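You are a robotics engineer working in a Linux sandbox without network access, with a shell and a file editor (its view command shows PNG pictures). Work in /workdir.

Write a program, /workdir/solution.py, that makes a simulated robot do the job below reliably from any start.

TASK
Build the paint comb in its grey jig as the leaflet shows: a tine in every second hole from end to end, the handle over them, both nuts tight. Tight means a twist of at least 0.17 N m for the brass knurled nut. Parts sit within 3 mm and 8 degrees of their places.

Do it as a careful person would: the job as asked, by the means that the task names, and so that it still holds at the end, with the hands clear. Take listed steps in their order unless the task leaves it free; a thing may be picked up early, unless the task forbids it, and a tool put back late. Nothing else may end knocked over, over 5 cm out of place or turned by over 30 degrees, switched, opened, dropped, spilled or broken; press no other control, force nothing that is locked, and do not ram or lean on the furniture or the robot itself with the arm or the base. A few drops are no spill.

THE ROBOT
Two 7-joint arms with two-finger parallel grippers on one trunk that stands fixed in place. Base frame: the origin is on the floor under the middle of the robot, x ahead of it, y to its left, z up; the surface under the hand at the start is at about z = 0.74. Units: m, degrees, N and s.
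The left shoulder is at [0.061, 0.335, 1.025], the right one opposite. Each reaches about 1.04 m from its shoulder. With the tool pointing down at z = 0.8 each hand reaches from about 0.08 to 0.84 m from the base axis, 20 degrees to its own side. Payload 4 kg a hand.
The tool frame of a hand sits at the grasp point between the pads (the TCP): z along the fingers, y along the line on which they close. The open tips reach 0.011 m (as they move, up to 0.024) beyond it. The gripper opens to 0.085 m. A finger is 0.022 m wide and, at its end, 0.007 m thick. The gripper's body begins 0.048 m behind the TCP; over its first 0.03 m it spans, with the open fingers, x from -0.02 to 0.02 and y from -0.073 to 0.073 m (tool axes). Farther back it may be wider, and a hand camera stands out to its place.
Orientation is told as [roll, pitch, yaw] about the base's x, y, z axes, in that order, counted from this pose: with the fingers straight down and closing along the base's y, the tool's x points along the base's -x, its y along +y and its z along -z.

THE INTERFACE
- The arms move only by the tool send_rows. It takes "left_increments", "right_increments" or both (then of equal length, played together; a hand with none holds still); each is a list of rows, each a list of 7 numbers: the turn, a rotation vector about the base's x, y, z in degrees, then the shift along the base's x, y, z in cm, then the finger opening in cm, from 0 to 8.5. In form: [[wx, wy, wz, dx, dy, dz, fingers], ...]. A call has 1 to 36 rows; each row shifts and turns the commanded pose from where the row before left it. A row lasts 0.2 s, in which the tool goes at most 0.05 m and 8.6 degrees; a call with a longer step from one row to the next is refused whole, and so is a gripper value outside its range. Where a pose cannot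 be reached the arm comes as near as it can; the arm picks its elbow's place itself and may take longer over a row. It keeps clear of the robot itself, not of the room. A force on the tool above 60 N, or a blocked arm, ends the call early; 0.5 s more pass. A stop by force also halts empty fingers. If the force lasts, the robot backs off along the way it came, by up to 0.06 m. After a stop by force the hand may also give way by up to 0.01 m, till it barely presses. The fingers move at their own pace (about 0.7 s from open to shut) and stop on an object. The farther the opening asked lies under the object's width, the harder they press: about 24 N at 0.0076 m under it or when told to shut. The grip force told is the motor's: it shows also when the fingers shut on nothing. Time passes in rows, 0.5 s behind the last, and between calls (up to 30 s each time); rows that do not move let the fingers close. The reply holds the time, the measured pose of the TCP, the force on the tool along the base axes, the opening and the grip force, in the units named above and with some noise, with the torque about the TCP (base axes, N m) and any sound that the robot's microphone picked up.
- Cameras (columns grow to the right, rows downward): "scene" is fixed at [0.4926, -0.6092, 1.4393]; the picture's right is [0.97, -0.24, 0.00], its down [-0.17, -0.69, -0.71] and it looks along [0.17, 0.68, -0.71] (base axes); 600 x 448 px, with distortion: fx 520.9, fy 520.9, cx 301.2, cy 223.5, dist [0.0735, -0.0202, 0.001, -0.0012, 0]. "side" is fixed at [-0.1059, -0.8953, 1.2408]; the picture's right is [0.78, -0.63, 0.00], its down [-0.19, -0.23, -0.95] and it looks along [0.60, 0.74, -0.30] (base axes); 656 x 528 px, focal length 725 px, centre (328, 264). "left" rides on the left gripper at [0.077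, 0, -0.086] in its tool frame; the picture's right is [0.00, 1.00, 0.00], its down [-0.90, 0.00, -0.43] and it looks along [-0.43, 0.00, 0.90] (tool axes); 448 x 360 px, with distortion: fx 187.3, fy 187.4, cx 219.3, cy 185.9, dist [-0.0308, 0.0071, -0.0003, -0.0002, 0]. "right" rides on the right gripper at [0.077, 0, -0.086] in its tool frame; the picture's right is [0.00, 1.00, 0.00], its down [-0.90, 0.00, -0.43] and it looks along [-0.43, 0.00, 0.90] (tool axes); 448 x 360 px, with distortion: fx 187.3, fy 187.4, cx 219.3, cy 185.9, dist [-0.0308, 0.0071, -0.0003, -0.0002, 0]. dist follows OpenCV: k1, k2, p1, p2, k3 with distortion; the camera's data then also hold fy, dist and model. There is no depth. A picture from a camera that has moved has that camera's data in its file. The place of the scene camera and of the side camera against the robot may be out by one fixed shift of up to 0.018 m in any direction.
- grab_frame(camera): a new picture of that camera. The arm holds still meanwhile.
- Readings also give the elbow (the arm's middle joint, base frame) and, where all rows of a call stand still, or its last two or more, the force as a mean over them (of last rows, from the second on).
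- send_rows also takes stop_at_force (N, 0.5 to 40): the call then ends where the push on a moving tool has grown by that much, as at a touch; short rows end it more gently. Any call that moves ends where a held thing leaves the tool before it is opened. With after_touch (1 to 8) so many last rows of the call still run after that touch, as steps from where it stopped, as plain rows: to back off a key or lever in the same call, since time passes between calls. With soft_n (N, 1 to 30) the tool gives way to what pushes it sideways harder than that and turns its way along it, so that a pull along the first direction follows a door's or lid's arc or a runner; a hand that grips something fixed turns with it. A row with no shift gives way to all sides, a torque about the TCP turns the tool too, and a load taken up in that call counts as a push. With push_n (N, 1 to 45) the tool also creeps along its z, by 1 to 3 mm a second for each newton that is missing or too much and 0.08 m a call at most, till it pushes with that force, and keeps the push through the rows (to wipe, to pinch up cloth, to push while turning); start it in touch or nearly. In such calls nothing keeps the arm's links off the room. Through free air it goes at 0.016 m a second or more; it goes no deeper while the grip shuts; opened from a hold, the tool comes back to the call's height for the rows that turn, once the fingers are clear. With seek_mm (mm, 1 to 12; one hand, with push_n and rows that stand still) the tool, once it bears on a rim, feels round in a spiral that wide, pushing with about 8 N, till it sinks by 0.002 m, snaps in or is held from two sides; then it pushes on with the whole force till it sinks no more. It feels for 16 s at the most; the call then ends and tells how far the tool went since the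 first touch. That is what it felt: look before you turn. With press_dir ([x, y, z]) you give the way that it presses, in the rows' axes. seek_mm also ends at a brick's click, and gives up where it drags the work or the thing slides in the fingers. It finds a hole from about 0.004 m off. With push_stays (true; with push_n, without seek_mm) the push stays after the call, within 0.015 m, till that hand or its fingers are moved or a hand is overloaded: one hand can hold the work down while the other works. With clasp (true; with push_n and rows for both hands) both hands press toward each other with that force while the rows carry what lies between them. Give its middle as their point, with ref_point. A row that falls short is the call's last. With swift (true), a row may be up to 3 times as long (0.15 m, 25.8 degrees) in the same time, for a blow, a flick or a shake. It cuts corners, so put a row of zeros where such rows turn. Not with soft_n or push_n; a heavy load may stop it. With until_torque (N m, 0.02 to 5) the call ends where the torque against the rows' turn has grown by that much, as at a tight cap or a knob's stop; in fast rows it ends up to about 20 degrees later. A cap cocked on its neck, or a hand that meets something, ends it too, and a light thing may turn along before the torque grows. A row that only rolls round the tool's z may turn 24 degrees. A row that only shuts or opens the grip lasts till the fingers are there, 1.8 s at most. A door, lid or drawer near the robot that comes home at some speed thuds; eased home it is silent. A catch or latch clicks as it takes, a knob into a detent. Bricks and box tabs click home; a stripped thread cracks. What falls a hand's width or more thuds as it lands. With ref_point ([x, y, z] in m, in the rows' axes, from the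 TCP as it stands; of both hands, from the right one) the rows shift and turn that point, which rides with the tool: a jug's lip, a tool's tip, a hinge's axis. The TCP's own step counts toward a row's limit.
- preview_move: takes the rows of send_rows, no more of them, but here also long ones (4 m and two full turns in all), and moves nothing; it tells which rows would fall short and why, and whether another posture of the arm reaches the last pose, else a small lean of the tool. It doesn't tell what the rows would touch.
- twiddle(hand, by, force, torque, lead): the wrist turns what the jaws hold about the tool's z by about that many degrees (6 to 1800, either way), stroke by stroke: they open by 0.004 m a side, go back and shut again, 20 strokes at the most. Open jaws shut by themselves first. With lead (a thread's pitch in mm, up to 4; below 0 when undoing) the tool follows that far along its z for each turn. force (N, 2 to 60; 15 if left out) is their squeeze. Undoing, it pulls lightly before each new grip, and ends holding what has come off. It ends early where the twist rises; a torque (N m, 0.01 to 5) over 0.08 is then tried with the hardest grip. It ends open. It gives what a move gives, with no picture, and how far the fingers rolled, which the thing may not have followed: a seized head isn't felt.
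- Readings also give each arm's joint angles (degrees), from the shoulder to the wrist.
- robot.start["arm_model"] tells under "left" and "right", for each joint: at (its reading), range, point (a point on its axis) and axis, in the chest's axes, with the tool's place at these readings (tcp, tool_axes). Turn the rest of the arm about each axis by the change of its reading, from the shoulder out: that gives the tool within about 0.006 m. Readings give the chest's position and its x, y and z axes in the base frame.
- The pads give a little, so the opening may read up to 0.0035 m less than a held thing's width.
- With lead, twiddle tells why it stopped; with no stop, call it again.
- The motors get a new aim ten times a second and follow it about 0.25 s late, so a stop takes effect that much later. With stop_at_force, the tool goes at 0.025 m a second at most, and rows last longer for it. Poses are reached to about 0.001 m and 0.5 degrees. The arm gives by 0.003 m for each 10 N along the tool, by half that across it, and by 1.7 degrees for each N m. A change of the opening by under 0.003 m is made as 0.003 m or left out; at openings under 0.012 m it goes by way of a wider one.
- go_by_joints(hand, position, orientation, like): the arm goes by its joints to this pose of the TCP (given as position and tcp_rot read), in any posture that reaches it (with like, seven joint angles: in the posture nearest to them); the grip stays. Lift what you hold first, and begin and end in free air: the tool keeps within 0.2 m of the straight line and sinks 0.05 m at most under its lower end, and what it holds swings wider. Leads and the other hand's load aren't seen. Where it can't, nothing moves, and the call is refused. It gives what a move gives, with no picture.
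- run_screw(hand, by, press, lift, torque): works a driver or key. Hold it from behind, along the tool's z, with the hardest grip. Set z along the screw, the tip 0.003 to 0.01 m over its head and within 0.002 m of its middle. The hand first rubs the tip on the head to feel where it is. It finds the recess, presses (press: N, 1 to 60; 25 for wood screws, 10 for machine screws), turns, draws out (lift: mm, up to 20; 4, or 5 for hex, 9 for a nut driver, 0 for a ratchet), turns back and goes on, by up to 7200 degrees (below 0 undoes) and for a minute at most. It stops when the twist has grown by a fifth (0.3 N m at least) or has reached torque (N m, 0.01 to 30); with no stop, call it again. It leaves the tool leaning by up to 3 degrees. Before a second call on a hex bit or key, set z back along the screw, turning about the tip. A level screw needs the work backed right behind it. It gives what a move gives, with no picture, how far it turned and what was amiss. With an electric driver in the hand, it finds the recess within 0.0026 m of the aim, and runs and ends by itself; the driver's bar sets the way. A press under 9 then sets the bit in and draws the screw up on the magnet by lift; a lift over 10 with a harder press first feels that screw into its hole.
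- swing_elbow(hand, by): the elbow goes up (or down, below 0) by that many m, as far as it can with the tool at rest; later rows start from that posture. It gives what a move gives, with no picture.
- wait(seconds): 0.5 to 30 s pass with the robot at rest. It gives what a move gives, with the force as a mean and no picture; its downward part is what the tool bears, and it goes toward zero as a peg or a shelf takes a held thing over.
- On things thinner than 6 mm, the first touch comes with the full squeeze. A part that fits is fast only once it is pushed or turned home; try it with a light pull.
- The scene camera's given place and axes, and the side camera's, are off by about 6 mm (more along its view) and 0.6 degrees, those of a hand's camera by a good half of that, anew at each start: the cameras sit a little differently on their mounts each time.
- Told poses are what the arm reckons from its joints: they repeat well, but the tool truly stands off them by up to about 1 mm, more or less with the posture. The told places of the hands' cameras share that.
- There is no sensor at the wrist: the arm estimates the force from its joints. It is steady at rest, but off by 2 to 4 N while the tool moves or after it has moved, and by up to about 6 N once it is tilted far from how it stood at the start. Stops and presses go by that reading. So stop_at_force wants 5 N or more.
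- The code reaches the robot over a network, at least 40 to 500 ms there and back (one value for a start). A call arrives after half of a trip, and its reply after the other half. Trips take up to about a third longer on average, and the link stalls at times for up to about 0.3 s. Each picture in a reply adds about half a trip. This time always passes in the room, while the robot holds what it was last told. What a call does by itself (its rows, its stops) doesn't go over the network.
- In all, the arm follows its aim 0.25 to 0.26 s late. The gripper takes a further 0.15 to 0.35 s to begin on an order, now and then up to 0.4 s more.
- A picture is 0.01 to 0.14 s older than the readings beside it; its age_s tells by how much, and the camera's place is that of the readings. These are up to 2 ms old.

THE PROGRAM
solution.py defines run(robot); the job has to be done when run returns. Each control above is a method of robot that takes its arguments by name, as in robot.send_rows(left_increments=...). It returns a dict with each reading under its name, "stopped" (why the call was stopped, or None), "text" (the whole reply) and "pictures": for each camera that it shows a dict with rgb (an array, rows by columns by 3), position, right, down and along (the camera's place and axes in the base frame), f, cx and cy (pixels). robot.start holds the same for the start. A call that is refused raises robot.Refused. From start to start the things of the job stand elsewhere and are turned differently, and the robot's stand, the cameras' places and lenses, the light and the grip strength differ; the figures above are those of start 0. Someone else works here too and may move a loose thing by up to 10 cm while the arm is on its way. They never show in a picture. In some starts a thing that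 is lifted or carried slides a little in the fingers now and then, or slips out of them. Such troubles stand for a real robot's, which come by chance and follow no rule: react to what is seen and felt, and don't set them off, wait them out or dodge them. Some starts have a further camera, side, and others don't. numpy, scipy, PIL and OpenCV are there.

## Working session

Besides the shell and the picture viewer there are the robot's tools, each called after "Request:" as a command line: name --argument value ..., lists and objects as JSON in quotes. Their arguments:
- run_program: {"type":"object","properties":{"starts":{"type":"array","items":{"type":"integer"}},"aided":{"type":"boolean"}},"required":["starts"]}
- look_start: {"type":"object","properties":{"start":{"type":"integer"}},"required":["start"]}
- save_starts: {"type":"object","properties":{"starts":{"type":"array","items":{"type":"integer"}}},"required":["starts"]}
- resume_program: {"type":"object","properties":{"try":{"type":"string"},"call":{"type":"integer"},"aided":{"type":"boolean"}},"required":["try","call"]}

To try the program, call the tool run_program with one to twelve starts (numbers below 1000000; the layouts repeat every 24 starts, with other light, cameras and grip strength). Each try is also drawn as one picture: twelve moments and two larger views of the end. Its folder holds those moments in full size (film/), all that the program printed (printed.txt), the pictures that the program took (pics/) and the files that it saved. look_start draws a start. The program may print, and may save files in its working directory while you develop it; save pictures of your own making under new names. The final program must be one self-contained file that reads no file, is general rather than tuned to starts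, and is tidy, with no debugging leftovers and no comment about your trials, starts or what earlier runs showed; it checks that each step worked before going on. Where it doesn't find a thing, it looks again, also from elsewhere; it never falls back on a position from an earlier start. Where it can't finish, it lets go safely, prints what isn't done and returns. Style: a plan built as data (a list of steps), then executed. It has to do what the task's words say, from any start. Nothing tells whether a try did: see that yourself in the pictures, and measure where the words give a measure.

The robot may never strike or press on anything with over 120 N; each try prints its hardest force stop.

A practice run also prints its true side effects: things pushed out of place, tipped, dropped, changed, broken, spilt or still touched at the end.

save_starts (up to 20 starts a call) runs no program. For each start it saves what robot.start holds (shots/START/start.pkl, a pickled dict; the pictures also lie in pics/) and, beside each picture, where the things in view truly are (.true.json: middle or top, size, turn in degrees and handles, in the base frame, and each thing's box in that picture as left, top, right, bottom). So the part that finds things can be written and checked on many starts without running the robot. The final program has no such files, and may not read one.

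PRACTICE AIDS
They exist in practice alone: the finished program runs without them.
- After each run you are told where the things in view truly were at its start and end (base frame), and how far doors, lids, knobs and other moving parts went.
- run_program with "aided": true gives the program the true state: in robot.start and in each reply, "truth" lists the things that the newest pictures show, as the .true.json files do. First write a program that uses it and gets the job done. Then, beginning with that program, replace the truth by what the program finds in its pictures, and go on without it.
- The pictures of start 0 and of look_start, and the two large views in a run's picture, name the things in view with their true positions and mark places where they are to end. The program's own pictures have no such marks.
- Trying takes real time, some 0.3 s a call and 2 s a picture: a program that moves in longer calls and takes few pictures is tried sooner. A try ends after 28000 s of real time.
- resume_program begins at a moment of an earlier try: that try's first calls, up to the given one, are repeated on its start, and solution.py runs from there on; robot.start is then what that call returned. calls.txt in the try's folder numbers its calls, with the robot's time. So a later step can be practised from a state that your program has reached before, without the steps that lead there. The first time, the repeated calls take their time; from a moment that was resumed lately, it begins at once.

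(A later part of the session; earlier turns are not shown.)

View /workdir/runs/074_start2160/film.png

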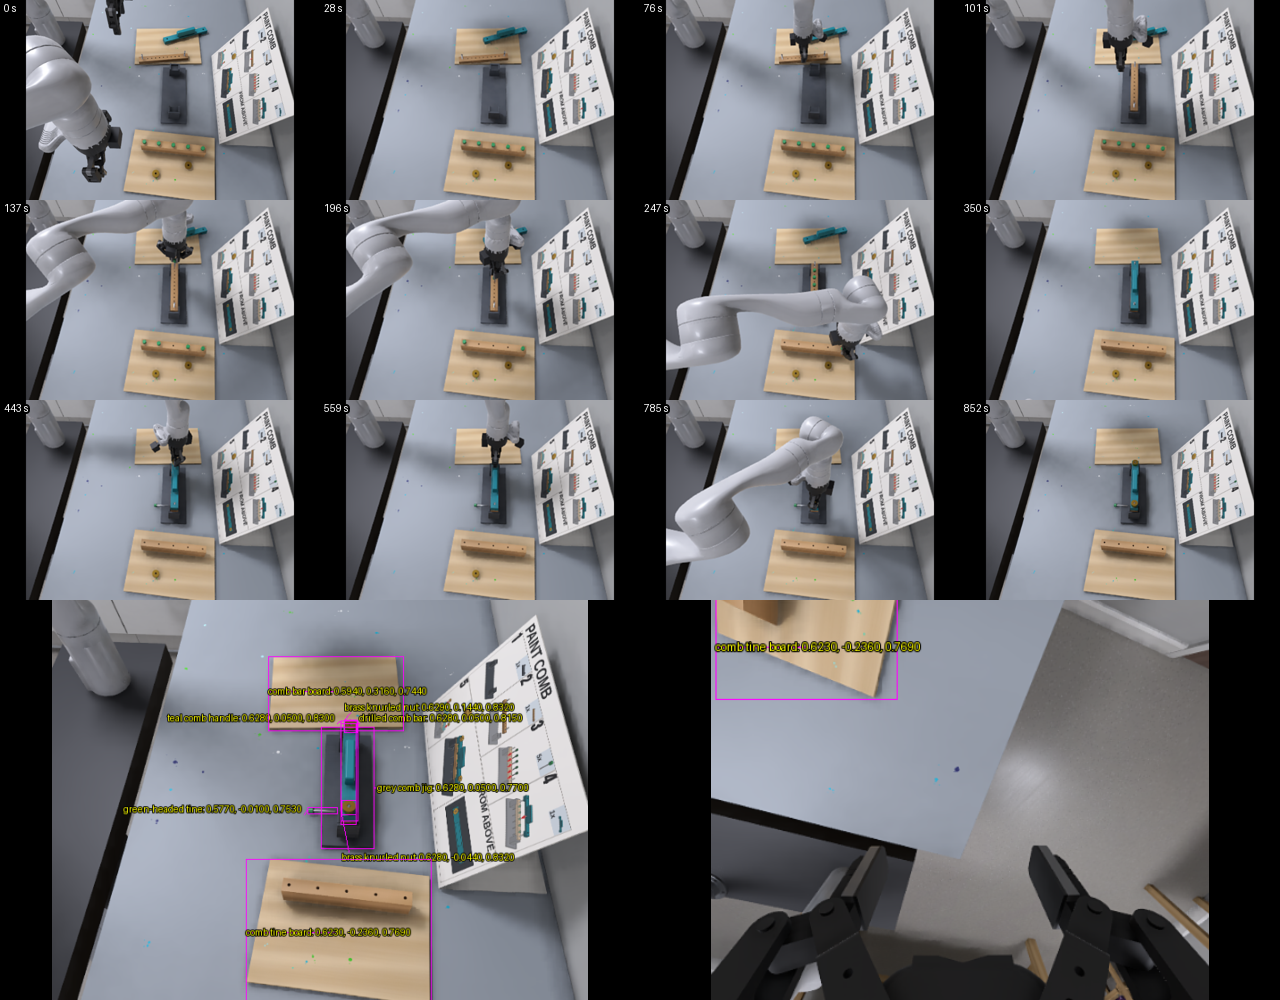

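View /workdir/runs/074_start2175/film.png

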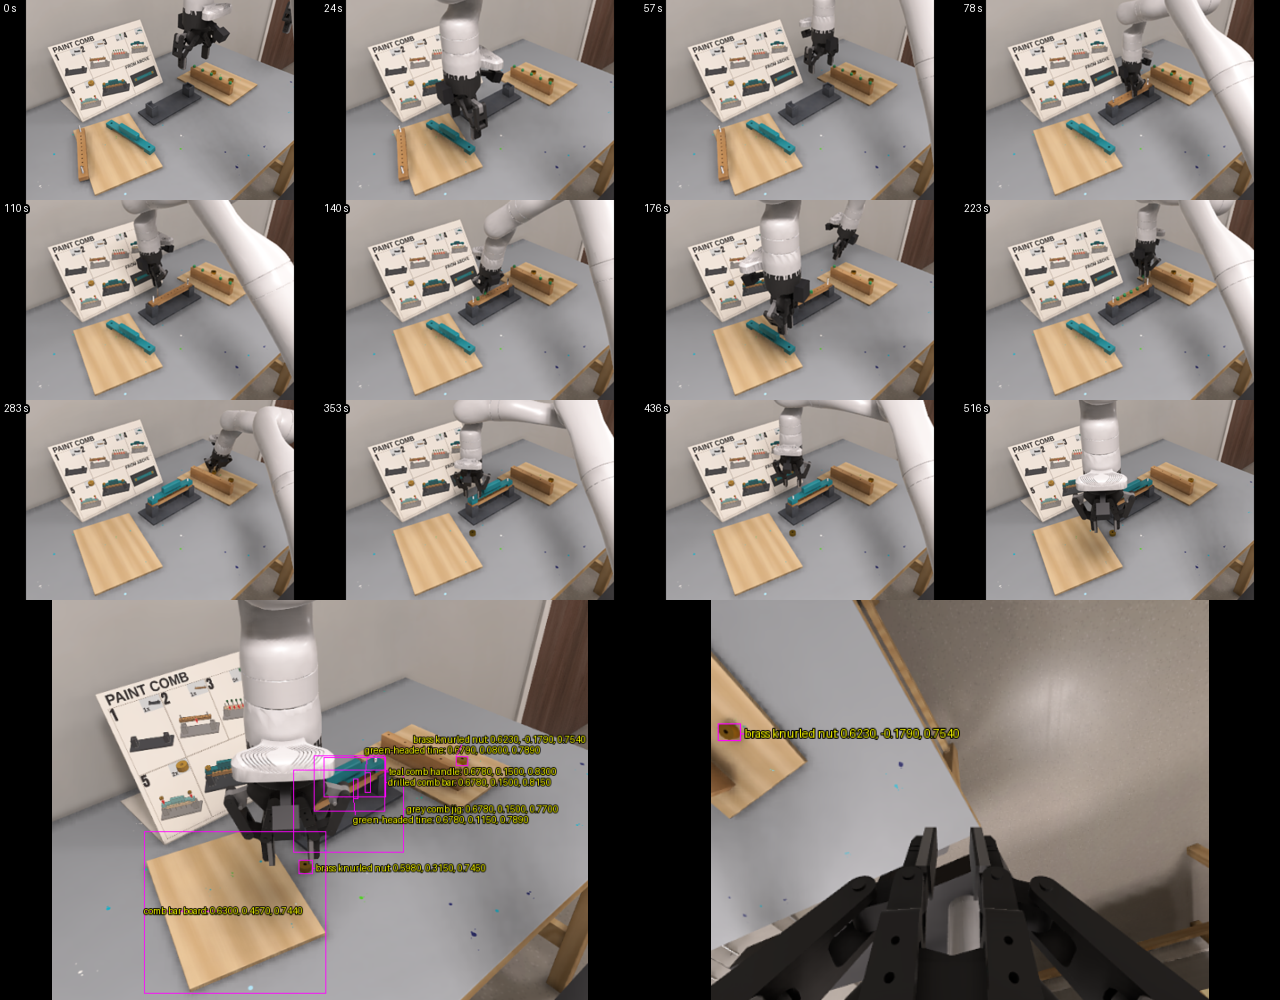

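```bash
cd /workdir && cat src/d_plan.py; sed -n 1,330p src/e_job.py
```

```text
# ------------------------------------------------------------------ choosing grips

PLAY = 0.014                  # how much wider than a thing the fingers come down on it
STEEPEST = 71                 # tilt of a hand
UNTURNED = 200                # the cost of laying a thing down as it hangs
FINGERTIPS = Grip((0, 0, 0), 1, 0.0, 0.0001)


def probes(step_x, step_y, count):
    """Offsets on a grid, the nearest first; those along x count as nearer."""
    grid = sorted(product(range(-5, 6), range(-3, 4)), key=lambda k: k[0] ** 2 + 3 * k[1] ** 2)
    return [shift(i * step_x, j * step_y) for i, j in grid[:count]]


@dataclass(frozen=True)
class Fitting:
    """How a part goes into its seat."""
    entry: float              # how far it is lowered past the rim
    fall: float               # how far it falls from there when it is let go
    slack: float              # by how much the lowering may stop short
    spots: list               # where it is tried, counted from the seat


FITTINGS = {BAR: Fitting(POCKET_DEPTH, 0, 0.0035, probes(0.002, 0.0013, 15)),
            TINE: Fitting(SHAFT - 0.012, 0.012, 0.024, probes(0.0014, 0.0013, 33)),
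            HANDLE: Fitting(STUD_HEIGHT, 0, 0.005, probes(0.002, 0.0013, 15)),
            NUT: Fitting(0.0035, 0.0025, 0.002, probes(0.0015, 0.0015, 24))}


@dataclass
class Hold:
    """A way to take a thing."""
    cost: float
    hand: Hand
    grip: Grip
    opening: float
    pose: np.ndarray          # of the hand


def steepness(pose):
    return tilt(pose) / 2 + (tilt(pose) / 15) ** 2


def holds(hand, model, thing):
    """The ways to take a thing as it lies. A round one may be taken askew; it then turns in the fingers."""
    for grip in model.grips:
        across = model.is_round and grip.axis == 1
        if across:
            lines = [frame(yaw=bearing(thing[:2, 2]) + turn)[:3, 1] for turn in range(0, 360, 15)]
        elif model.is_round:
            lines = [frame(yaw=bearing(thing[:2, 2]) + turn)[:3, 1] for turn in (90, 270) if abs(thing[2, 2]) < 0.4]
        else:
            lines = [sign * thing[:3, grip.axis] for sign in (1, -1)]
        for line in lines:
            skew = abs(line @ thing[:3, 2]) * across
            if skew < 0.8 and abs(line[2]) < 0.75:
                base = frame(apply(thing, grip.centre), bearing(line) - 90, 0, degrees(asin(line[2])))
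                cost = grip.cost + (30 + 100 * skew) * (skew > 0.1)
                for lean in range(-70, 66, 5):
                    pose = base @ grasp(grip, lean)
                    for play in (PLAY, PLAY / 2, PLAY * 2)[:3 if skew > 0.1 else 2]:
                        yield Hold(cost + steepness(pose) + max(lean, 0) / 2 + 500 * abs(play - PLAY), hand, grip,
                                   round(grip.width + play, 3), pose)


def in_hand(model, thing, hand_pose):
    """A thing's pose in a hand's frame; a round thing is counted as spun till its y or x is along the hand's y or z."""
    held = inverse(hand_pose) @ thing
    spin = bearing(held[1, :2]) - 90 if abs(held[1, 2]) < 0.1 else bearing(held[2, :2])
    return held @ frame(yaw=spin) if model.is_round else held


def stance(hand, pose, opening, rise, points):
    """The cost of having a hand at a pose, and rising from there, among these points of things."""
    if tilt(pose) > STEEPEST or not (hand.reaches(pose) and hand.reaches(raised(pose, rise))):
        return np.inf
    room = 1000 * clearance(pose, opening, points)
    strain = 1000 * np.linalg.norm(hand.shortfall(raised(pose, rise), spare=0.008))
    return (hand.twist(pose) / 50) ** 2 + 0.25 * (10 - room) ** 2 + 0.3 * strain ** 2 if room > 1 else np.inf


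def seatings(model, seat, held):
    """The poses, with their costs, in which a thing that is held so can be let go in its seat."""
    if abs(held[1, 2]) > 0.1:
        return []
    turns = range(0, 360, 15 if model.is_round else 180)
    poses = [raised(seat, FITTINGS[model].fall) @ frame(yaw=turn) for turn in turns]
    return [(steepness(pose @ inverse(held)), pose) for pose in poses if tilt(pose @ inverse(held)) < 52]


def restings(model, held, opening, work, points):
    """The poses, with their costs, in which a thing that is held so can be let go on the table near the robot.

    A tine is laid across the robot's front. Other things are stood upright, or tipped so that they fall upright;
    one that is upside down is first turned onto its side.
    """
    if model is TINE:
        attitudes = [(0, frame(lean=sign * LYING_TILT)) for sign in (1, -1)]
    elif model is NUT:
        attitudes = [(abs(tip), frame(lean=tip)) for tip in (*range(-30, 31, 5), -95, 95)]
    else:
        attitudes = [(abs(tip), frame(roll=tip)) for tip in (*range(-40, 41, 5), -125, 125)]
    choices = []
    for cost, attitude in attitudes + [(UNTURNED, shift(*-held[:3, 3]) @ held)]:
        hand_pose = attitude @ inverse(held)
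        bottom = lowest(model.placed(attitude))
        drop = max(bottom - underside(hand_pose, opening), 0)
        if tilt(hand_pose) < STEEPEST:
            middle = apply(attitude, filling(model).mean(0))
            cost += 3000 * drop + steepness(hand_pose) / 2
            choices.append((cost, shift(*-middle[:2], drop - bottom) @ attitude))
    plan, goals = cKDTree(points[points[:, 2] > BOARD, :2]), []
    for (cost, pose), yaw in product(sorted(choices, key=lambda choice: choice[0])[:2],
                                     range(90, 450, 180 if model is TINE else 45)):
        pose = frame(yaw=yaw) @ pose
        footprint = apply(pose, filling(model))[:, :2]
        for aside in (0, -0.07, 0.07, -0.14, 0.14, -0.21, 0.21):
            spot = np.array([max(0.40, NEAR_EDGE - footprint[:, 0].min()), work[1, 3] + aside])
            room = 1000 * plan.query(footprint + spot, distance_upper_bound=0.06)[0].min()
            if room > 10:
                goals.append((cost + 50 * abs(aside) + 0.01 * max(60 - room, 0) ** 2, shift(*spot, TABLE) @ pose))
    return goals


def escapes(model, thing, work, points):
    """Level shifts that take a thing away from the others, the least crowded way first."""
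    body = apply(thing, filling(model))
    others = cKDTree(points[points[:, 2] > body[:, 2].min() + 0.002])

    def crowding(way):
        distances = others.query(body + np.linspace(0.2, 1, 5)[:, None, None] * way, distance_upper_bound=0.05)[0]
        return np.exp(-distances / 0.008).mean(1).max() + 0.1 * np.exp(-distances[-1] / 0.02).mean()

    ways = [length * frame(yaw=yaw)[:3, 0] for length in (0.04, 0.07) for yaw in range(0, 360, 20)]
    least, most = NEAR_EDGE - body[:, 0].min(), max(work[0, 3] + BEHIND_JIG - body[:, 0].max(), 0)
    return sorted((way for way in ways if least < way[0] < most), key=crowding)


def touches(hands, model, thing, points):
    """Hands and the poses, the best first, in which their shut fingertips rest on the top of a thing."""
    body = apply(thing, filling(model))
    top = body[body[:, 2] > body[:, 2].max() - 0.0025]
    inner = top[np.argsort(np.linalg.norm(top - body.mean(0), axis=1))[:max(len(top) // 4, 5)]]
    spot = np.r_[inner.mean(0)[:2], body[:, 2].max()]
    poses = [frame(spot, yaw) @ grasp(FINGERTIPS, lean) for yaw in range(0, 360, 15) for lean in range(-70, 31, 10)]
    options = [(steepness(pose) + stance(hand, pose, 0.0, 0.02, points), hand, pose)
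               for hand, pose in product(hands, poses)]
    return [(hand, pose) for cost, hand, pose in sorted(options, key=lambda option: option[0]) if cost < np.inf]
# ------------------------------------------------------------------ the job

JIG_SEAT = shift(z=-POCKET_FLOOR)
HANDLE_SEAT = shift(z=BAR_HEIGHT)
ASKEW = 0.0011                # a thing that is so much wider than its grip sits askew in the fingers
TIGHT = (0.21, 0.18)          # N m: the twist that a nut has to stand at first, and if the fingers keep sliding on it
STALL = 0.35                  # N m: the twist at which a stroke ends
NIP = 20                      # the last turn of a nut that has stood the twist
STROKES = ((0, 280), (-8, 120), (-12, 120), (-16, 120), (-20, 120), (-25, 100), (-30, 80))   # a hand's lean and sweep
CALIBRATING = ((-125, 0, 0.90, 20), (-45, 0.07, 0.93, -20), (35, 0, 0.89, 0), (110, 0.05, 0.94, 0))
SURVEYING = tuple((twist, -0.075, 0.89, 0) for twist in (-135, -45, 45, 135))
OVERLOOKING = tuple((twist, -0.05, 0.94, 0) for twist in (-120, 0, 120))


def aligned(pose, like):
    """The same lie of a thing that looks alike from both ends, with the heading nearer to another pose's."""
    return pose if pose[:3, 0] @ like[:3, 0] >= 0 else pose @ frame(yaw=180)


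def agrees(one, other, distance, turn):
    return apart(one, other) < distance and turn_between(one, other) < turn


def in_seat(model, pose, seat):
    off = inverse(seat) @ aligned(pose, seat)
    ends = np.zeros((1, 3)) if model.is_round else np.outer(STUD_PLACES, (1, 0, 0))
    aside = 0.012 if model is NUT else 0.0035   # a nut that lies beside its stud is farther off
    return np.all(abs(apply(off, ends) - ends) < (aside, aside, 0.0035)) and tilt(off) < 10


class Job:
    """Knows where the things are. The work is the bar's seat in the jig; all other seats are counted from it."""

    def __init__(self, robot):
        self.robot = robot
        self.hands = {side: Hand(robot, side) for side in ("left", "right")}
        self.hand = None          # the hand that is out over the table
        self.work = None
        self.fitted = []          # models and their seats
        self.repairs = []         # steps that come before the next one of the plan, the most urgent last
        self.riding = 0           # how many tines stick in the bar while that is out of its seat
        self.loose = {model: [] for model in (BAR, HANDLE, RACK, TINE, NUT)}
        self.lost = {}            # for a model, a place that wants a close look
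        self.boards = np.zeros((1, 3))   # points of the boards, which hinder a grip on what has fallen beside them
        self.failed = []          # poses of a hand at which a grip came to nothing, since the last part went in

    def use(self, hand):
        """Takes the other hand out of the way."""
        if hand is not self.hand:
            next(other for other in self.hands.values() if other is not hand).park()
            self.hand = hand
        return hand

    @property
    def topmost(self):
        return self.fitted[-1][0] if self.fitted else None

    def things(self, but=()):
        things = [(model, pose) for model, poses in self.loose.items() for pose in poses
                  if not any(pose is other for other in but)]
        things += [(RIDERS, pose) for model, pose in things if model is BAR and self.riding]
        if self.work is not None:
            things += [(model, self.work @ seat) for model, seat in [(JIG, JIG_SEAT)] + self.fitted]
        return things

    def points(self, but=()):
        return np.vstack([apply(pose, filling(model)) for model, pose in self.things(but)] + [self.boards])

    def is_on_jig(self, thing):
        return np.all(abs((inverse(self.work) @ thing)[:2, 3]) < (0.135, 0.07))

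    def skyline(self):
        """A height at which a load, and what hangs in it, passes over everything."""
        return self.points()[:, 2].max() + 0.015 + (SHAFT - BAR_HEIGHT) * bool(self.riding)

    def forget(self, model, thing):
        self.loose[model] = [pose for pose in self.loose[model] if pose is not thing]

    def note_fitted(self, model, seat):
        self.fitted.append((model, seat))
        self.failed.clear()
        self.riding = 0

    def doubt(self, parts):
        """Has parts that were fitted looked for and, if they are out of their seats, fitted again."""
        self.fitted = [part for part in self.fitted if not any(part is other for other in parts)]
        self.repairs += [(f"put the {model.name} back", Job.put_back, model, seat) for model, seat in parts[::-1]]

    def doubt_top(self):
        """Doubts the topmost long part and the tines in it, unless a nut holds it."""
        if self.topmost is HANDLE:
            self.doubt(self.fitted[-1:])
        elif self.topmost in (BAR, TINE):
            self.riding = len(self.fitted) - 1
            self.doubt(self.fitted)

    def uncover(self, model, thing):
        """Has the bar laid aside for a while, if a thing that is hard to get at lies under it."""
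        if self.topmost in (BAR, TINE) and self.is_on_jig(thing) and thing[2, 3] < self.work[2, 3]:
            self.doubt_top()
            self.failed.clear()
            self.repairs += [(f"take the {part.name} out of the jig", Job.take_out, part) for part in (model, BAR)]
            raise Setback(f"the bar is in the way of the {model.name}")

    def recover(self, trouble):
        for hand in self.hands.values():
            hand.resync()
        if isinstance(trouble, Slip):
            self.lost[trouble.model] = trouble.pose

    def prepare(self):
        """Puts right what would hinder the next step."""
        for hand in self.hands.values():
            if hand.is_wound_up or hand.missed:
                hand.park()
        while self.repairs:
            _, action, *arguments = self.repairs[-1]
            action(self, *arguments)
            self.repairs.pop()

    # Finding the loose things

    def calibrate(self, hand, model, things):
        """Finds how a camera sits on its hand, from four views of these things. Returns the views, if they agree."""
        middle = frame(np.mean([pose[:3, 3] for pose in things], axis=0))
        views = hand.circle(middle, CALIBRATING)
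        things, sightings = find(views[0], model, middle, 0.2) or things, []
        marks = [(0, 0, model.plan[2])] if model.is_round else np.linspace(model.holes[0], model.holes[-1], 3)
        for view, (number, thing) in product(views, enumerate(things)):
            pose, score = refit(view, model, thing, 1.4 * model.freedom)
            view.items.append((model, pose, "%.2f" % score)) #DBG
            if score > 0.45:
                sightings.append((view, number, view.project(apply(pose, marks))))
        if len({view for view, _, _ in sightings}) < len(views):
            trace("sightings", len(sightings)) #DBG
            return None
        mount, things, miss = adjust_mount(things, leeway(20, 20, 10, 0, 2, 5), marks, sightings)
        level = min(model.levels, key=lambda level: abs(level - things[0][2, 3]))
        if all(abs(thing[2, 3] - level) < 0.004 and tilt(thing) < 1 for thing in things):
            things = [frame((*thing[:2, 3], level), angles(thing)[0]) for thing in things]
            mount, _, miss = adjust_mount(things, leeway(20, 20, 0.5, 0, 0.2, 5), marks, sightings)
        trace("mount", hand.side, brief(mount), round(miss, 2), len(sightings), model.name, brief(things[0])) #DBG
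        if miss > 0.7:
            return None
        hand.mount = mount
        for view in views:
            view.remount(mount)
        return views

    def take_stock(self, views, model, place):
        """Brings what is known of one kind of thing round a place up to date. Returns whether none is missing."""
        before = self.loose[model]
        wanted = model.count - sum(other is model for other, _ in self.fitted) - self.riding * (model is TINE)
        others = cKDTree(self.points(before))
        fits = []
        for pose, score in locate(views, model, place, 0.22, self.things(before)):
            if model is NUT and apart(pose, place) < 0.03 and pose[:3, 2] @ place[:3, 2] < 0:
                pose = pose @ OTHER_FACE    # its faces look alike, so it is taken to lie as it was let go
            if lowest(model.placed(pose)) < BOARD + 0.008 or others.query(apply(pose, filling(model)))[0].min() < 0.01:
                fits.append((pose, score - 0.08 * sum(apart(pose, missed) < 0.03 for missed in self.failed)))
        outer = [pose for pose in before if apart(pose, place) > 0.12]
        unmoved = [pose for pose in outer if any(apart(pose, other) < 0.01 for other, _ in fits)]
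        fits = [(pose, score) for pose, score in fits if all(apart(pose, other) > 0.01 for other in unmoved)]
        unseen = [pose for pose in outer if not any(pose is other for other in unmoved)]
        self.loose[model] = (unmoved + distinct(model, fits) + unseen)[:wanted]
        complete = len(self.loose[model]) == wanted
        vague = [pose for pose, score in fits if score > (model.least_score if complete else 0.35)
                 and apart(pose, place) > 0.07 and (score < 0.75 or tilt(pose) > 5)]
        if vague:
            self.lost[model] = min(vague, key=lambda pose: apart(pose, place))
        racked = [pose[:3, 3] for pose in self.loose[TINE] if abs(pose[2, 3] - TINE.levels[0]) < 0.004]
        if len(racked) == TINE.count:
            self.loose[RACK] = [frame((*np.mean(racked, 0)[:2], BOARD), bearing(longest_direction(racked)))]
        trace("stock", model.name, [brief(pose) for pose in self.loose[model]], "vague" * len(vague)) #DBG
        return complete

    def search(self, model):
        """Looks from four sides where a thing was lost, and then at other places till none is missing."""
        start, visited = self.lost.get(model, self.work), []
        places = sorted((frame((x, y, TABLE)) for x in (0.45, 0.69) for y in (-0.27, 0, 0.27, 0.54)),
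                        key=lambda place: -apart(place, start))
        for _ in range(10):
            if model not in self.lost and not places:
                break
            place = self.lost[model] if model in self.lost else places.pop()
            hand = min(self.hands.values(),
                       key=lambda hand: apart(place, frame(hand.shoulder)) - 0.08 * (hand is self.hand))
            views = self.use(hand).circle(place, SURVEYING)
            self.lost[model] = place
            visited.append(place)
            self.boards = np.unique(np.vstack([self.boards, board_points(views, place)]), axis=0)
            complete = self.take_stock(views, model, place)
            if any(apart(self.lost[model], other) < 0.03 for other in visited):
                del self.lost[model]
                if complete:
                    break
        if not self.loose[model]:
            self.failed.clear()
            raise Setback(f"no {model.name} was found")

    # Finding the work

    def long_parts(self):
        """The jig and the topmost long part in it, with their seats."""
        return [(JIG, JIG_SEAT)] + [part for part in self.fitted if not part[0].is_round][-1:]

    def fit_work(self, view, guess, freedom, coming=()):
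        """Fits the work as a whole and then by its top. Returns its pose, a score and whether the top was seen well."""
        solids = [solid for model, seat in (*self.fitted, *coming) for solid in model.placed(guess @ seat)]
        sights = []
        for model, seat in self.long_parts():
            top = model.placed(guess @ seat)[0][:, 2].max()
            above = [solid for solid in solids if not (model is HANDLE and np.ptp(solid, axis=0).max() > 0.05)]
            sights.append((view.without(above, top + 0.002), model.moved(seat)))
        pose, score = fit(sights, guess, freedom)
        if is_board(*sights[0], pose):      # its shaded edge and the rack on it look much like the work
            return pose, 0.0, False
        finer, agreement = fit(sights[-1:], pose, leeway(1, 1, 0, 0, 0, 0.5))
        view.items += [(model, finer @ seat, "%.2f/%.2f" % (score, agreement)) for model, seat in self.long_parts()] #DBG
        if score > 0.35: trace("work", brief(finer), round(score, 2), round(agreement, 2), brief(inverse(guess) @ finer)) #DBG
        return (finer, score, True) if agreement > 0.5 else (pose, score, False)

    def spot_work(self, view, around, radius, coming):
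        """Looks for the work within a radius of a pose. Returns whether it was seen."""
        guesses = [] if self.work is None else [self.work]
        for model, seat in self.long_parts():
            for pose in candidates(view, model, TABLE + POCKET_FLOOR + seat[2, 3], around[:2, 3], radius):
                outwards = frame(yaw=bearing(pose[:3, 3] - self.hands["left"].shoulder))
                guess = aligned(pose, outwards if self.work is None else self.work) @ inverse(seat)
                guesses.append(self.fit_work(view, guess, JIG.freedom, coming)[0])
        fits = [self.fit_work(view, guess, JIG.freedom, coming) for guess in guesses if guess[0, 3] > NEAR_EDGE]
        pose, score, _ = max(fits, key=lambda entry: entry[1], default=(None, 0, False))
        if score > JIG.least_score:
            self.work = pose
        return score > JIG.least_score

    def scan_for_work(self, coming):
        """Looks from above, and then from one place after another. Returns whether the work was seen."""
        hand = self.hand
        ways = [(hand, pose) for pose in hand.lookouts()]
        ways.insert(0, (hand, frame((hand.aim[0] - 0.05, hand.aim[1], 1.0), angles(ways[0][1])[0])))
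        if not hand.load:
            ways += [(other, pose) for other in self.hands.values() if other is not hand for pose in other.lookouts()]
        for hand, pose in ways:
            self.use(hand).travel(pose, None if hand.load else 0.085)
            if self.spot_work(hand.examine(), hand.pose, 0.4, coming):
                return True
        return False

    def across_work(self, hand):
        """A pose from which the camera sees the work from end to end, also past a long load."""
        poses = [frame((*self.work[:2, 3], 0.95), angles(self.work)[0] + turn) @ shift(0.05) for turn in (-90, 90)]
        return min((pose for pose in poses if abs(hand.twist(pose)) < 150),
                   key=lambda pose: abs(hand.twist(pose) - hand.twist(hand.pose))
                   + 3000 * np.linalg.norm(hand.shortfall(pose)))

    def find_work(self, coming=()):
        """Finds the work afresh, till a view across it shows it where it was last seen."""
        hand = self.hand
        for _ in range(4):
            before = self.work
            if before is not None:
                self.use(hand).travel(self.across_work(hand))
                if self.spot_work(hand.examine(), before, 0.13, coming):
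                    if agrees(self.work, before, 0.03, 15):
                        return
                    continue
            if not self.scan_for_work(coming):
                break
        self.doubt_top()
        raise Setback("the jig was not seen to stand still with its parts")

    def visit_work(self, hand, viewpoint, coming=()):
        """Brings the hand to a viewpoint, which depends on the work, and measures the work from there.

        Where the fingers hide too much of it, a view across it that shows it in the same place will do.
        """
        confirmed, has_handle = False, self.long_parts()[-1][0] is HANDLE
        for _ in range(3):
            self.use(hand).travel(viewpoint(), over=self.skyline() if hand.load else 0.87)
            view = hand.examine()
            pose, score, exact = self.fit_work(view, self.work, leeway(3, 3, 0, 0, 0, 1), coming)
            if hand.aim[4] > 25:            # from so low, the pocket's wall is taken for the end of the bar
                pose = pose @ shift(-(inverse(self.work) @ pose)[0, 3])
            least = 0.5 if has_handle and not exact else 0.4
            if score > least and agrees(pose, self.work, 0.006 if exact else 0.009, 2.5):
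                if exact and self.fitted:   # from so near, the bare jig shows only one of its ends
                    self.work = pose
                return view
            if confirmed:
                return view
            if has_handle:
                self.check_handle(hand)
            before = self.work
            self.find_work(coming)
            confirmed = agrees(self.work, before, 0.004, 2)
        raise Setback("the jig is not where it was seen")

    def check_handle(self, hand):
        """Has the handle pressed down if it is seen to have risen on its studs."""
        seat = self.work @ HANDLE_SEAT
        sights = [(view, HANDLE) for view in hand.circle(seat, OVERLOOKING)]
        pose, score = max((fit(sights, seat @ frame((0, 0, 0.008), lean=lean), leeway(4, 4, 5, 2, 3, 2))
                           for lean in (-4, 4)), key=lambda entry: entry[1])
        trace("handle", brief(inverse(seat) @ pose), round(score, 2)) #DBG
        for view, _ in sights: view.items.append((HANDLE, pose, "%.2f" % score)) #DBG
        if score > HANDLE.least_score and pose[2, 3] - seat[2, 3] > 0.003 and tilt(pose) > 1.5:
            self.repairs.append(("press the handle down", Job.press_down, pose))
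            raise Setback("the handle sticks on its studs")

    # Planning

    def manages(self, hand, pose):
        _, lean, roll = angles(pose)
        return -37 < lean < 15 and abs(roll) < 15 or self.use(hand).manages(pose)

    def ending(self, hand, model, held, width, seat, points, limit=np.inf):
        """The cost and the pose of the best way to let go of a load in a seat or, with no seat, on the table."""
        opening = round(width + PLAY, 3)
        if seat is None:
            goals, rise = restings(model, held, opening, self.work, points), 0.03
        else:
            goals, rise = seatings(model, self.work @ seat, held), FITTINGS[model].entry + 0.01
        goals = [(cost + stance(hand, pose @ inverse(held), opening, rise, points), pose)
                 for cost, pose in goals if cost < limit]
        return next(((cost, pose) for cost, pose in sorted(goals, key=lambda goal: goal[0])
                     if cost < limit and self.manages(hand, pose @ inverse(held))), (np.inf, None))

    def plan(self, model, thing, seat):
        """The best hold on a thing with which it can be brought to a seat or, with no seat, to the table."""
```

```bash
cd /workdir && sed -n 330,779p src/e_job.py
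```

```text
        """The best hold on a thing with which it can be brought to a seat or, with no seat, to the table."""
        options = [hold for hand in self.hands.values() for hold in holds(hand, model, thing)]
        for hold in options:
            failures = sum(agrees(hold.pose, pose, 0.03, 30) for pose in self.failed)
            hold.cost += 4 * (hold.hand is not self.hand) + (30 * failures if failures < 3 else np.inf)
        there, floor = self.points([thing]), min(lowest(model.placed(thing)), BOARD + 0.003)
        here = np.vstack([there, apply(thing, filling(model))])
        best, least, limit, endings = None, np.inf, np.inf, {}
        for hold in sorted(options, key=lambda hold: hold.cost):
            if hold.cost >= limit:
                break
            held = in_hand(model, thing, hold.pose)
            key = hold.hand, tuple(held.round(3).ravel())
            if endings.get(key) == np.inf or underside(hold.pose, hold.opening) < floor + 0.001:
                continue
            cost = hold.cost + stance(hold.hand, hold.pose, hold.opening, FITTINGS[model].entry + 0.02, here)
            if cost < limit and clearance(hold.pose, hold.grip.width, there) > -0.001:
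                if key not in endings:
                    endings[key], _ = self.ending(hold.hand, model, held, hold.grip.width, seat, there,
                                                  least - hold.cost)
                if cost + endings[key] < least and self.manages(hold.hand, hold.pose):
                    best, least = hold, cost + endings[key]
                    limit = min(limit, cost + 10 if seat is None and endings[key] < UNTURNED else least)
        trace("plan", model.name, brief(thing), "relay" * (seat is None), round(least, 1), best and (best.hand.side, brief(best.pose), best.grip.centre)) #DBG
        return best

    def plan_drag(self, model, thing):
        """A hand, its pose on a thing and a shift that brings it to where it can be gripped, or else nearer."""
        def passes(hand, pose, way):
            path = (shift(*share * way) @ pose for share in (0.25, 0.5, 0.75, 1))
            return all(stance(hand, step, 0.0, 0.02, points) < np.inf for step in path) and self.manages(hand, pose)

        points = self.points()
        options = touches(self.hands.values(), model, thing, points)
        drags = []
        for way in escapes(model, thing, self.work, points)[:16]:
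            touch = next((touch for touch in options if passes(*touch, way)), None)
            if touch and self.plan(model, shift(*way) @ thing, None):
                return *touch, way
            drags.append(touch and way[0] < -0.02 and (*touch, way))
        if any(drags[:8]):
            return next(drag for drag in drags if drag)
        self.uncover(model, thing)
        raise Setback(f"no hand can get at the {model.name}")

    # Handling

    def drag(self, model, thing):
        """Presses the shut fingertips on a thing that cannot be gripped and draws it towards the open."""
        self.forget(model, thing)
        self.lost[model] = thing
        hand, pose, way = self.plan_drag(model, thing)
        trace("drag", model.name, brief(thing), hand.side, brief(pose), np.round(way * 1000)) #DBG
        self.use(hand).travel(raised(pose, 0.005) @ shift(z=0.06), 0.0)
        hand.feel(raised(pose, 0.005), 0.004)
        if 0.001 < hand.feel(raised(pose, -0.008)) < 0.012:
            hand.resync()
            hand.rise(-0.002)
            hand.send(hand.rows_to(shift(*way) @ hand.aimed, 0.004), stop_at_force=15)
            self.lost[model] = shift(*way / 2) @ thing
        hand.rise(0.006)
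        hand.back_off(0.05)
        raise Setback(f"the {model.name} had to be drawn into the open")

    def pick(self, model, thing, hold, trusted):
        """Comes down on a thing, grips and lifts it. One that is not trusted to lie there must be seen first."""
        def sighted(reach, turn):
            view = hand.look().without(others, above=apply(thing, model.middle)[2] + 0.015)
            freedom = leeway(reach, reach, 0) if model.is_round else leeway(reach, reach, reach / 4, 0, 0, turn)
            seen, score = recheck(view, model, pose @ held, freedom)
            trace("sighted", model.name, brief(seen), round(score, 2), "off", brief(inverse(pose) @ seen @ inverse(held))) #DBG
            view.items.append((model, seen, "%.2f" % score)) #DBG
            return seen @ inverse(held) if score > 0.45 and agrees(seen, pose @ held, 0.002 * reach, 3 * turn) else None

        hand, pose, held = self.use(hold.hand), hold.pose, in_hand(model, thing, hold.pose)
        self.forget(model, thing)
        self.lost[model] = thing
        others = [solid for other, place in self.things() for solid in other.placed(place)]
        hand.travel(pose @ shift(z=max(0.045, 0.87 - pose[2, 3])), hold.opening)
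        seen = sighted(4, 1.5)
        if seen is None and not trusted:
            raise Setback(f"the {model.name} is not where it was seen")
        pose = pose if seen is None else seen
        self.failed.append(pose)            # till the fingers have shut on the thing
        hand.move(hand.nearest(pose @ shift(z=0.035)))
        hand.feel(pose, 0.004)
        seen = sighted(2, 0.7)
        pose = pose if seen is None else seen
        off = abs((inverse(hand.pose) @ pose)[:3, 3])
        there = np.all(off < (0.007, 0.004, 0.006))
        if there and np.any(off[:2] > (0.0015, 0.001)):
            hand.move(pose)
        if not (there and hand.shut_on(hold.grip)):
            hand.opening = hold.opening
            hand.run(hand.still())
            hand.back_off(0.05)
            raise Setback(f"the fingers did not shut on the {model.name}")
        del self.lost[model], self.failed[-1]
        off = inverse(hand.pose) @ pose
        hand.load, hand.held = model, frame(off[:3, 3] * (1, 0, 1), lean=angles(off)[1]) @ held
        self.lift(hand)

    def lift(self, hand):
        """Takes the load up; one that lies under the bar is first drawn out from there."""
        load = apply(inverse(self.work) @ hand.pose @ hand.held, filling(hand.load))
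        if self.fitted and load[:, 2].max() < 0.005 and np.all(abs(load[:, :2]) < (0.11, 0.02), axis=1).any():
            side = np.sign((inverse(self.work) @ hand.pose @ shift(z=0.05))[1, 3])
            hand.rise(0.008)
            hand.feel(hand.nearest(shift(*(0.075 * side * self.work[:3, 1])) @ hand.aimed), 0.005, force=10)
        upright = tilt(hand.pose @ hand.held) < 20 and hand.load is TINE
        hand.rise(SHAFT + 0.008 if upright else 0.035, 0.012)

    def put_down(self, hand):
        """Lays the load on a free part of the table in front of the robot."""
        model = hand.load
        rest = self.ending(hand, model, hand.held, hand.width, None, self.points())[1]
        if rest is None:
            rest = hand.pose @ hand.held
            rest = raised(rest, TABLE - lowest(model.placed(rest)))
        elif not any(hand.travel(raised(rest @ inverse(hand.held), 0.035), over=self.skyline()) for _ in range(2)):
            hand.give_up(rest @ inverse(hand.held))
        trace("rest", brief(rest), brief(rest @ inverse(hand.held))) #DBG
        hand.feel(raised(rest @ inverse(hand.held), -0.001), 0.003)
        self.lost[model] = hand.pose @ hand.held @ shift(*model.middle)
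        hand.rise(0.001)
        hand.release()
        if abs(hand.aim[5]) > 35:           # drawn back on the level, the upper finger tips the thing the right way
            hand.feel(shift(*0.03 * hand.pose[:2, 2]) @ hand.aimed, 0.004)
        hand.back_off(0.05)

    def sight_stud(self, view, seat):
        """Sets the work right by the stud that a nut is to go on."""
        guess = raised(self.work @ seat, -THREAD_LENGTH)
        stud, score = refit(view, STUD, guess, STUD.freedom)
        trace("stud", brief(stud), round(score, 2), brief(inverse(guess) @ stud)) #DBG
        view.items.append((STUD, stud, "%.2f" % score)) #DBG
        if score > STUD.least_score:
            self.work = shift(*(stud - guess)[:3, 3]) @ self.work

    def count_tines(self, hand):
        """Looks past the handle in the fingers whether all tines are still in their holes."""
        def is_missing(model, seat):
            head = view.project(apply(self.work @ seat, model.solids[0]))
            shown = view.shows(head)
            return model is TINE and shown.mean() > 0.4 and view.sample(view.tints["green"], head)[shown].max() < 0.3

        hand.travel(shift(*0.05 * hand.aimed[:2, 0]) @ hand.aimed, over=self.skyline())
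        view = hand.examine()
        trace("count", [(round(float(view.shows(h).mean()), 2), round(float(view.sample(view.tints["green"], h).max()), 2)) for h in [view.project(apply(self.work @ s, m.solids[0])) for m, s in self.fitted[1:]]]) #DBG
        missing = [part for part in self.fitted if is_missing(*part)]
        if missing:
            self.doubt(missing)
            raise Setback("a tine is no longer seen in its hole")

    def insert(self, hand, seat):
        """Lowers the load into its seat, trying one spot after another, and lets go of it there."""
        def goal(spot=np.eye(4)):
            return self.work @ ending @ spot @ inverse(hand.held)

        def viewpoint():
            nonlocal ending
            pose = self.ending(hand, model, hand.held, hand.width, seat, self.points())[1]
            if pose is None:
                self.put_down(hand)
                raise Setback(f"the {model.name} has to be gripped anew")
            ending = inverse(self.work) @ pose
            if model.is_round:
                return raised(goal(shift(0.022 if model is NUT else 0)), fitting.entry + 0.014)
            return min((raised(goal(shift(y=aside)), fitting.entry + 0.03) for aside in (-0.04, 0.04)),
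                       key=lambda pose: apart(pose, frame(hand.shoulder)))

        model, fitting, ending = hand.load, FITTINGS[hand.load], None
        for attempt, spot in enumerate(fitting.spots):
            if attempt % (len(fitting.spots) // 3 if model.is_round else 3) == 0:
                view = self.visit_work(hand, viewpoint)
                if model is NUT:
                    self.sight_stud(view, seat)
                if model is HANDLE:
                    self.count_tines(hand)
                if not model.is_round:
                    hand.move(raised(goal(spot), fitting.entry + 0.008))
                    hand.examine()
            hand.move(raised(goal(spot), fitting.entry + (0.007 if attempt == 0 else 0.004)))
            trace("aim", model.name, attempt, "off", brief(inverse(self.work @ ending) @ hand.pose @ hand.held)) #DBG
            left = self.sink(hand, goal(spot), fitting)
            trace("sunk", model.name, round(left * 1000, 1)) #DBG
            if left < -0.0038:
                break
            if left < fitting.slack:
                hand.resync()
                hand.rise(0.001)
                hand.release()
                hand.rise(0.03)
                return
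            if model is TINE and abs(left - fitting.entry) < 0.008:
                hand.held = inverse(hand.pose) @ raised(hand.pose @ hand.held, fitting.entry - left)
            hand.rise(max(fitting.entry - left, 0) + 0.004, 0.005)
        hand.rise(fitting.entry + 0.01, 0.005)
        self.put_down(hand)
        self.search(model)
        self.find_work()
        self.doubt_top()
        raise Setback(f"the {model.name} did not go into its seat")

    @staticmethod
    def sink(hand, goal, fitting):
        """Lowers the load as far as it goes. Returns the height by which the hand stays above its goal."""
        def left():
            return hand.pose[2, 3] - goal[2, 3]

        if hand.feel(raised(goal, max(fitting.entry - 0.005, 0)), 0.0015) > 0.002:
            return left()
        if fitting.entry > 0.02:
            hand.feel(goal if fitting.fall else raised(goal, 0.004), 0.004, force=8)
        if not fitting.fall:
            hand.feel(raised(goal, -0.008), force=8)
        return left()

    def sits(self, hand, model, seat):
        """Whether pictures show a part in its seat, if need be those from further sides."""
        def viewpoint():
            if model.is_round:
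                return frame((*(self.work @ seat)[:2, 3], 0.90), *hand.aim[3:5])
            return self.across_work(hand)

        first, goal = self.visit_work(hand, viewpoint, [(model, seat)]), self.work @ seat
        freedom = {TINE: leeway(3, 3, 0), NUT: leeway(3, 3, 4)}.get(model, leeway(4, 3, 4, 0, 1.5, 1))
        studs = BAR.placed(self.work)[1:] if model is HANDLE else []
        for stations in [()] if model is TINE else [SURVEYING[1::2], SURVEYING[::3]]:
            views = [first, *hand.circle(goal, stations)]
            pose, score = fit([(view.without(studs), model) for view in views], goal, freedom)
            if model is NUT:
                score = max(score, with_coverage(score, views, model, pose))
            trace("sits", model.name, brief(inverse(goal) @ pose), round(score, 2)) #DBG
            for view in views: view.items.append((model, pose, "%.2f" % score)) #DBG
            if score > model.least_score and in_seat(model, pose, goal):
                return True
        return False

    # The steps

    def look_over(self, side, models):
        """Checks a camera on the first of these kinds of thing that serves, and notes where they all are."""
        hand = self.use(self.hands[side])
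        for lookout in hand.lookouts():
            hand.travel(lookout, 0.085)
            view = hand.look()
            for gauge in models:
                things = find(view, gauge, lookout, 0.3)
                views = things and self.calibrate(hand, gauge, things)
                if views:
                    for model in models:
                        if not self.take_stock(views, model, frame(np.mean([pose[:3, 3] for pose in things], axis=0))):
                            for pose in find(view, model, lookout, 0.45):
                                if all(apart(pose, other) > 0.03 for other in self.loose[model]):
                                    self.lost.setdefault(model, pose)
                    return
        raise Setback("nothing was seen to stand still")

    def fit_part(self, model, seat):
        load = self.hand.load
        if load not in (None, model):
            self.put_down(self.hand)
            self.search(load)
        if not self.hand.load:
            trusted = model in self.lost or not self.loose[model]
            if trusted:
                self.search(model)
            thing = min(self.loose[model], key=lambda pose: apart(pose, self.work @ seat))
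            if in_seat(model, thing, self.work @ seat):
                self.forget(model, thing)
                self.note_fitted(model, seat)
                return
            if model is NUT and in_seat(model, thing, raised(self.work @ seat, -THREAD_LENGTH)):
                thing[:] = thing @ OTHER_FACE   # it slid down the stud, as its thread takes from one face only
            if sum(apart(thing, pose) < 0.05 for pose in self.failed) >= 2:
                self.uncover(model, thing)
            lies_true = not model.is_round or tilt(thing) < 1 or model is TINE and on_clear_table(thing)
            direct = self.plan(model, thing, seat) if lies_true else None
            hold = direct or self.plan(model, thing, None)
            if hold is None:
                self.drag(model, thing)
            self.pick(model, thing, hold, trusted)
            if not direct or hold.hand.width > hold.grip.width + ASKEW:
                self.put_down(hold.hand)
                raise Setback(f"the {model.name} was laid down for a better grip")
        self.insert(self.hand, seat)
        self.lost[model] = self.work @ seat
        if not self.sits(self.hand, model, seat):
            raise Setback(f"the {model.name} is not seen in its seat")
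        del self.lost[model]
        self.note_fitted(model, seat)

    def take_out(self, model):
        """Lays a loose part that is in the jig on the table."""
        if not self.hand.load:
            self.lost.setdefault(model, self.work)
            self.search(model)
            thing = next(filter(self.is_on_jig, self.loose[model]), None)
            if thing is None:
                return
            hold = self.plan(model, thing, None)
            if hold is None:
                self.drag(model, thing)
            self.pick(model, thing, hold, True)
        self.put_down(self.hand)
        raise Setback(f"the {model.name} was laid aside")

    def press_down(self, handle):
        """Presses the shut fingertips on the raised handle."""
        if self.hand.load:
            self.put_down(self.hand)
        rise = max(apply(handle, filling(HANDLE))[:, 2]) - max(apply(self.work @ HANDLE_SEAT, filling(HANDLE))[:, 2])
        for hand, pose in touches(self.hands.values(), HANDLE, handle, self.points())[:1]:
            self.use(hand).travel(raised(pose, 0.02), 0.0)
            hand.feel(raised(pose, -rise - 0.003), force=10)
            hand.rise(rise + 0.02)

    def put_back(self, model, seat):
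        self.lost.setdefault(model, self.work @ seat)
        self.fit_part(model, seat)

    def tighten(self, seat):
        """Runs a nut down its stud, stroke by stroke, till it stands a twist."""
        def on_nut(yaw):
            return frame(axis + grip.centre, yaw) @ grasp(grip, lean)

        def arc(first, last, drop):
            count = int(abs(last - first) / (8.01 if lean else 20.01)) + 1
            return sum((hand.rows_to(raised(on_nut(first + (last - first) * k / count), -drop * k / count))
                        for k in range(1, count + 1)), [])

        def height():
            return (self.fitted[-1][1] - seat)[2, 3]

        def break_off(reason):
            hand.opening = grip.width + PLAY
            hand.run(hand.still())
            hand.rise(0.05)
            raise Setback(reason)

        def viewpoint():
            nonlocal axis, middle
            axis = (self.work @ seat)[:3, 3]
            middle = hand.free_yaw(axis)
            return raised(on_nut(middle + sweep / 2), 0.05)

        if self.topmost is not NUT or apart(self.fitted[-1][1], seat) > 0.01:
            self.fit_part(NUT, raised(seat, THREAD_LENGTH))
        grip, axis, middle = NUT.grips[0], (self.work @ seat)[:3, 3], 0
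        hands = sorted(self.hands.values(), key=lambda hand: hand is not self.hand)
        for (lean, sweep), hand in product(STROKES, hands):
            if all(hand.reaches(on_nut(hand.free_yaw(axis) + k * sweep / 2)) for k in (-1, 0, 1)):
                break
        else:
            raise Setback("the nut is out of reach")
        trace("screw", hand.side, lean, sweep) #DBG
        hand.opening = grip.width + PLAY
        self.visit_work(hand, viewpoint)
        viewpoint()
        if hand.feel(on_nut(middle + sweep / 2), 0.004) > 0.003:
            break_off("the fingers did not come down round the nut")
        to_turn = 360 * height() / THREAD_PITCH
        while to_turn > -1500:
            seen, score = refit(hand.look(), NUT, frame(axis + (0, 0, height())), leeway(3, 3, 0))
            trace("nut", round(2160 - to_turn), brief(inverse(frame(axis)) @ seen), round(score, 2)) #DBG
            if score > 0.4:
                axis = axis + 0.6 * np.r_[seen[:2, 3] - axis[:2], 0]
            hand.move(on_nut(middle + sweep / 2))
            if not hand.shut_on(grip):
                if np.isclose(height(), THREAD_LENGTH):     # its thread has not taken, so it may have fallen off
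                    self.lost[NUT] = self.work @ self.fitted.pop()[1]
                break_off("the fingers did not shut on the nut")
            hand.send(arc(middle + sweep / 2, middle - sweep / 2, 0.001), until_torque=STALL)
            to_turn -= max(middle + sweep / 2 - hand.aim[3], 20)
            self.fitted[-1] = NUT, raised(seat, max(to_turn, 0) / 360 * THREAD_PITCH)
            hand.opening = grip.width + 0.009
            checking = to_turn < -100
            hand.run(hand.still() + arc(hand.aim[3], middle + (15 if checking else sweep / 2), 0))
            if checking:
                torque = float(np.interp(-to_turn, (400, 1000), TIGHT))
                hand.reading = self.robot.twiddle(hand=hand.side, by=30, force=30, torque=torque, lead=1)
                trace_call(hand, 0, {}) #DBG
                hand.resync()
                if "twist" in (hand.reading["stopped"] or ""):
                    break
                if "nothing" in (hand.reading["stopped"] or ""):
                    break_off("the fingers came off the nut")
                hand.run(hand.rows_to(on_nut(hand.aim[3])) + arc(hand.aim[3], middle + sweep / 2, 0))
        else:
            break_off("the nut does not get tight")
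        hand.move(on_nut(hand.aim[3]))
        hand.shut_on(grip)
        hand.run(arc(hand.aim[3], hand.aim[3] - NIP, 0) + hand.still())
        hand.release()
        hand.rise(0.03)
        if not self.sits(hand, NUT, seat):
            raise Setback("the nut is tight, but not down on the handle")

    def withdraw(self):
        for hand in self.hands.values():
            if hand.load:
                self.put_down(hand)
            hand.park()


def nut_seat(place, height=0.0):
    return shift(place, 0, BAR_HEIGHT + PLATE_HEIGHT + height)


PLAN = [
    ("look over the tines and nuts", Job.look_over, "right", (TINE, NUT)),
    ("look over the bar and handle", Job.look_over, "left", (BAR, HANDLE)),
    ("find the jig", Job.find_work),
    ("lay the bar in the jig", Job.fit_part, BAR, shift()),
    *[(f"put a tine into hole {hole}", Job.fit_part, TINE, shift(*BAR.holes[hole - 1])) for hole in (1, 3, 5, 7, 9)],
    ("set the handle over the tines", Job.fit_part, HANDLE, HANDLE_SEAT),
    ("set the first nut on its stud", Job.fit_part, NUT, nut_seat(STUD_PLACES[0], THREAD_LENGTH)),
    ("tighten the first nut", Job.tighten, nut_seat(STUD_PLACES[0])),
    ("set the second nut on its stud", Job.fit_part, NUT, nut_seat(STUD_PLACES[1], THREAD_LENGTH)),
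    ("tighten the second nut", Job.tighten, nut_seat(STUD_PLACES[1])),
]
ATTEMPTS = 20


def perform(job, name, action, *arguments):
    """Does one step, with further attempts after a setback. Returns whether it is done."""
    for _ in range(ATTEMPTS):
        try:
            job.prepare()
            action(job, *arguments)
            return True
        except (Setback, job.robot.Refused, ValueError, cv2.error) as trouble:   # the last two: a fit that broke down
            print(f"{name}: {trouble}")
            trace("SETBACK", name, trouble, "" if isinstance(trouble, Setback) else traceback.format_exc()) #DBG
            job.recover(trouble)
    return False


def run(robot):
    job = Job(robot)
    for number, step in enumerate(PLAN):
        if not checkpoint(job, number, step[0]): continue #DBG
        if not perform(job, *step):
            print("Not done:", "; ".join(name for name, *_ in job.repairs[::-1] + PLAN[number:]))
            job.repairs.clear()
            break
    else:
        print("The comb is built.")
    perform(job, "take the hands away", Job.withdraw)
```

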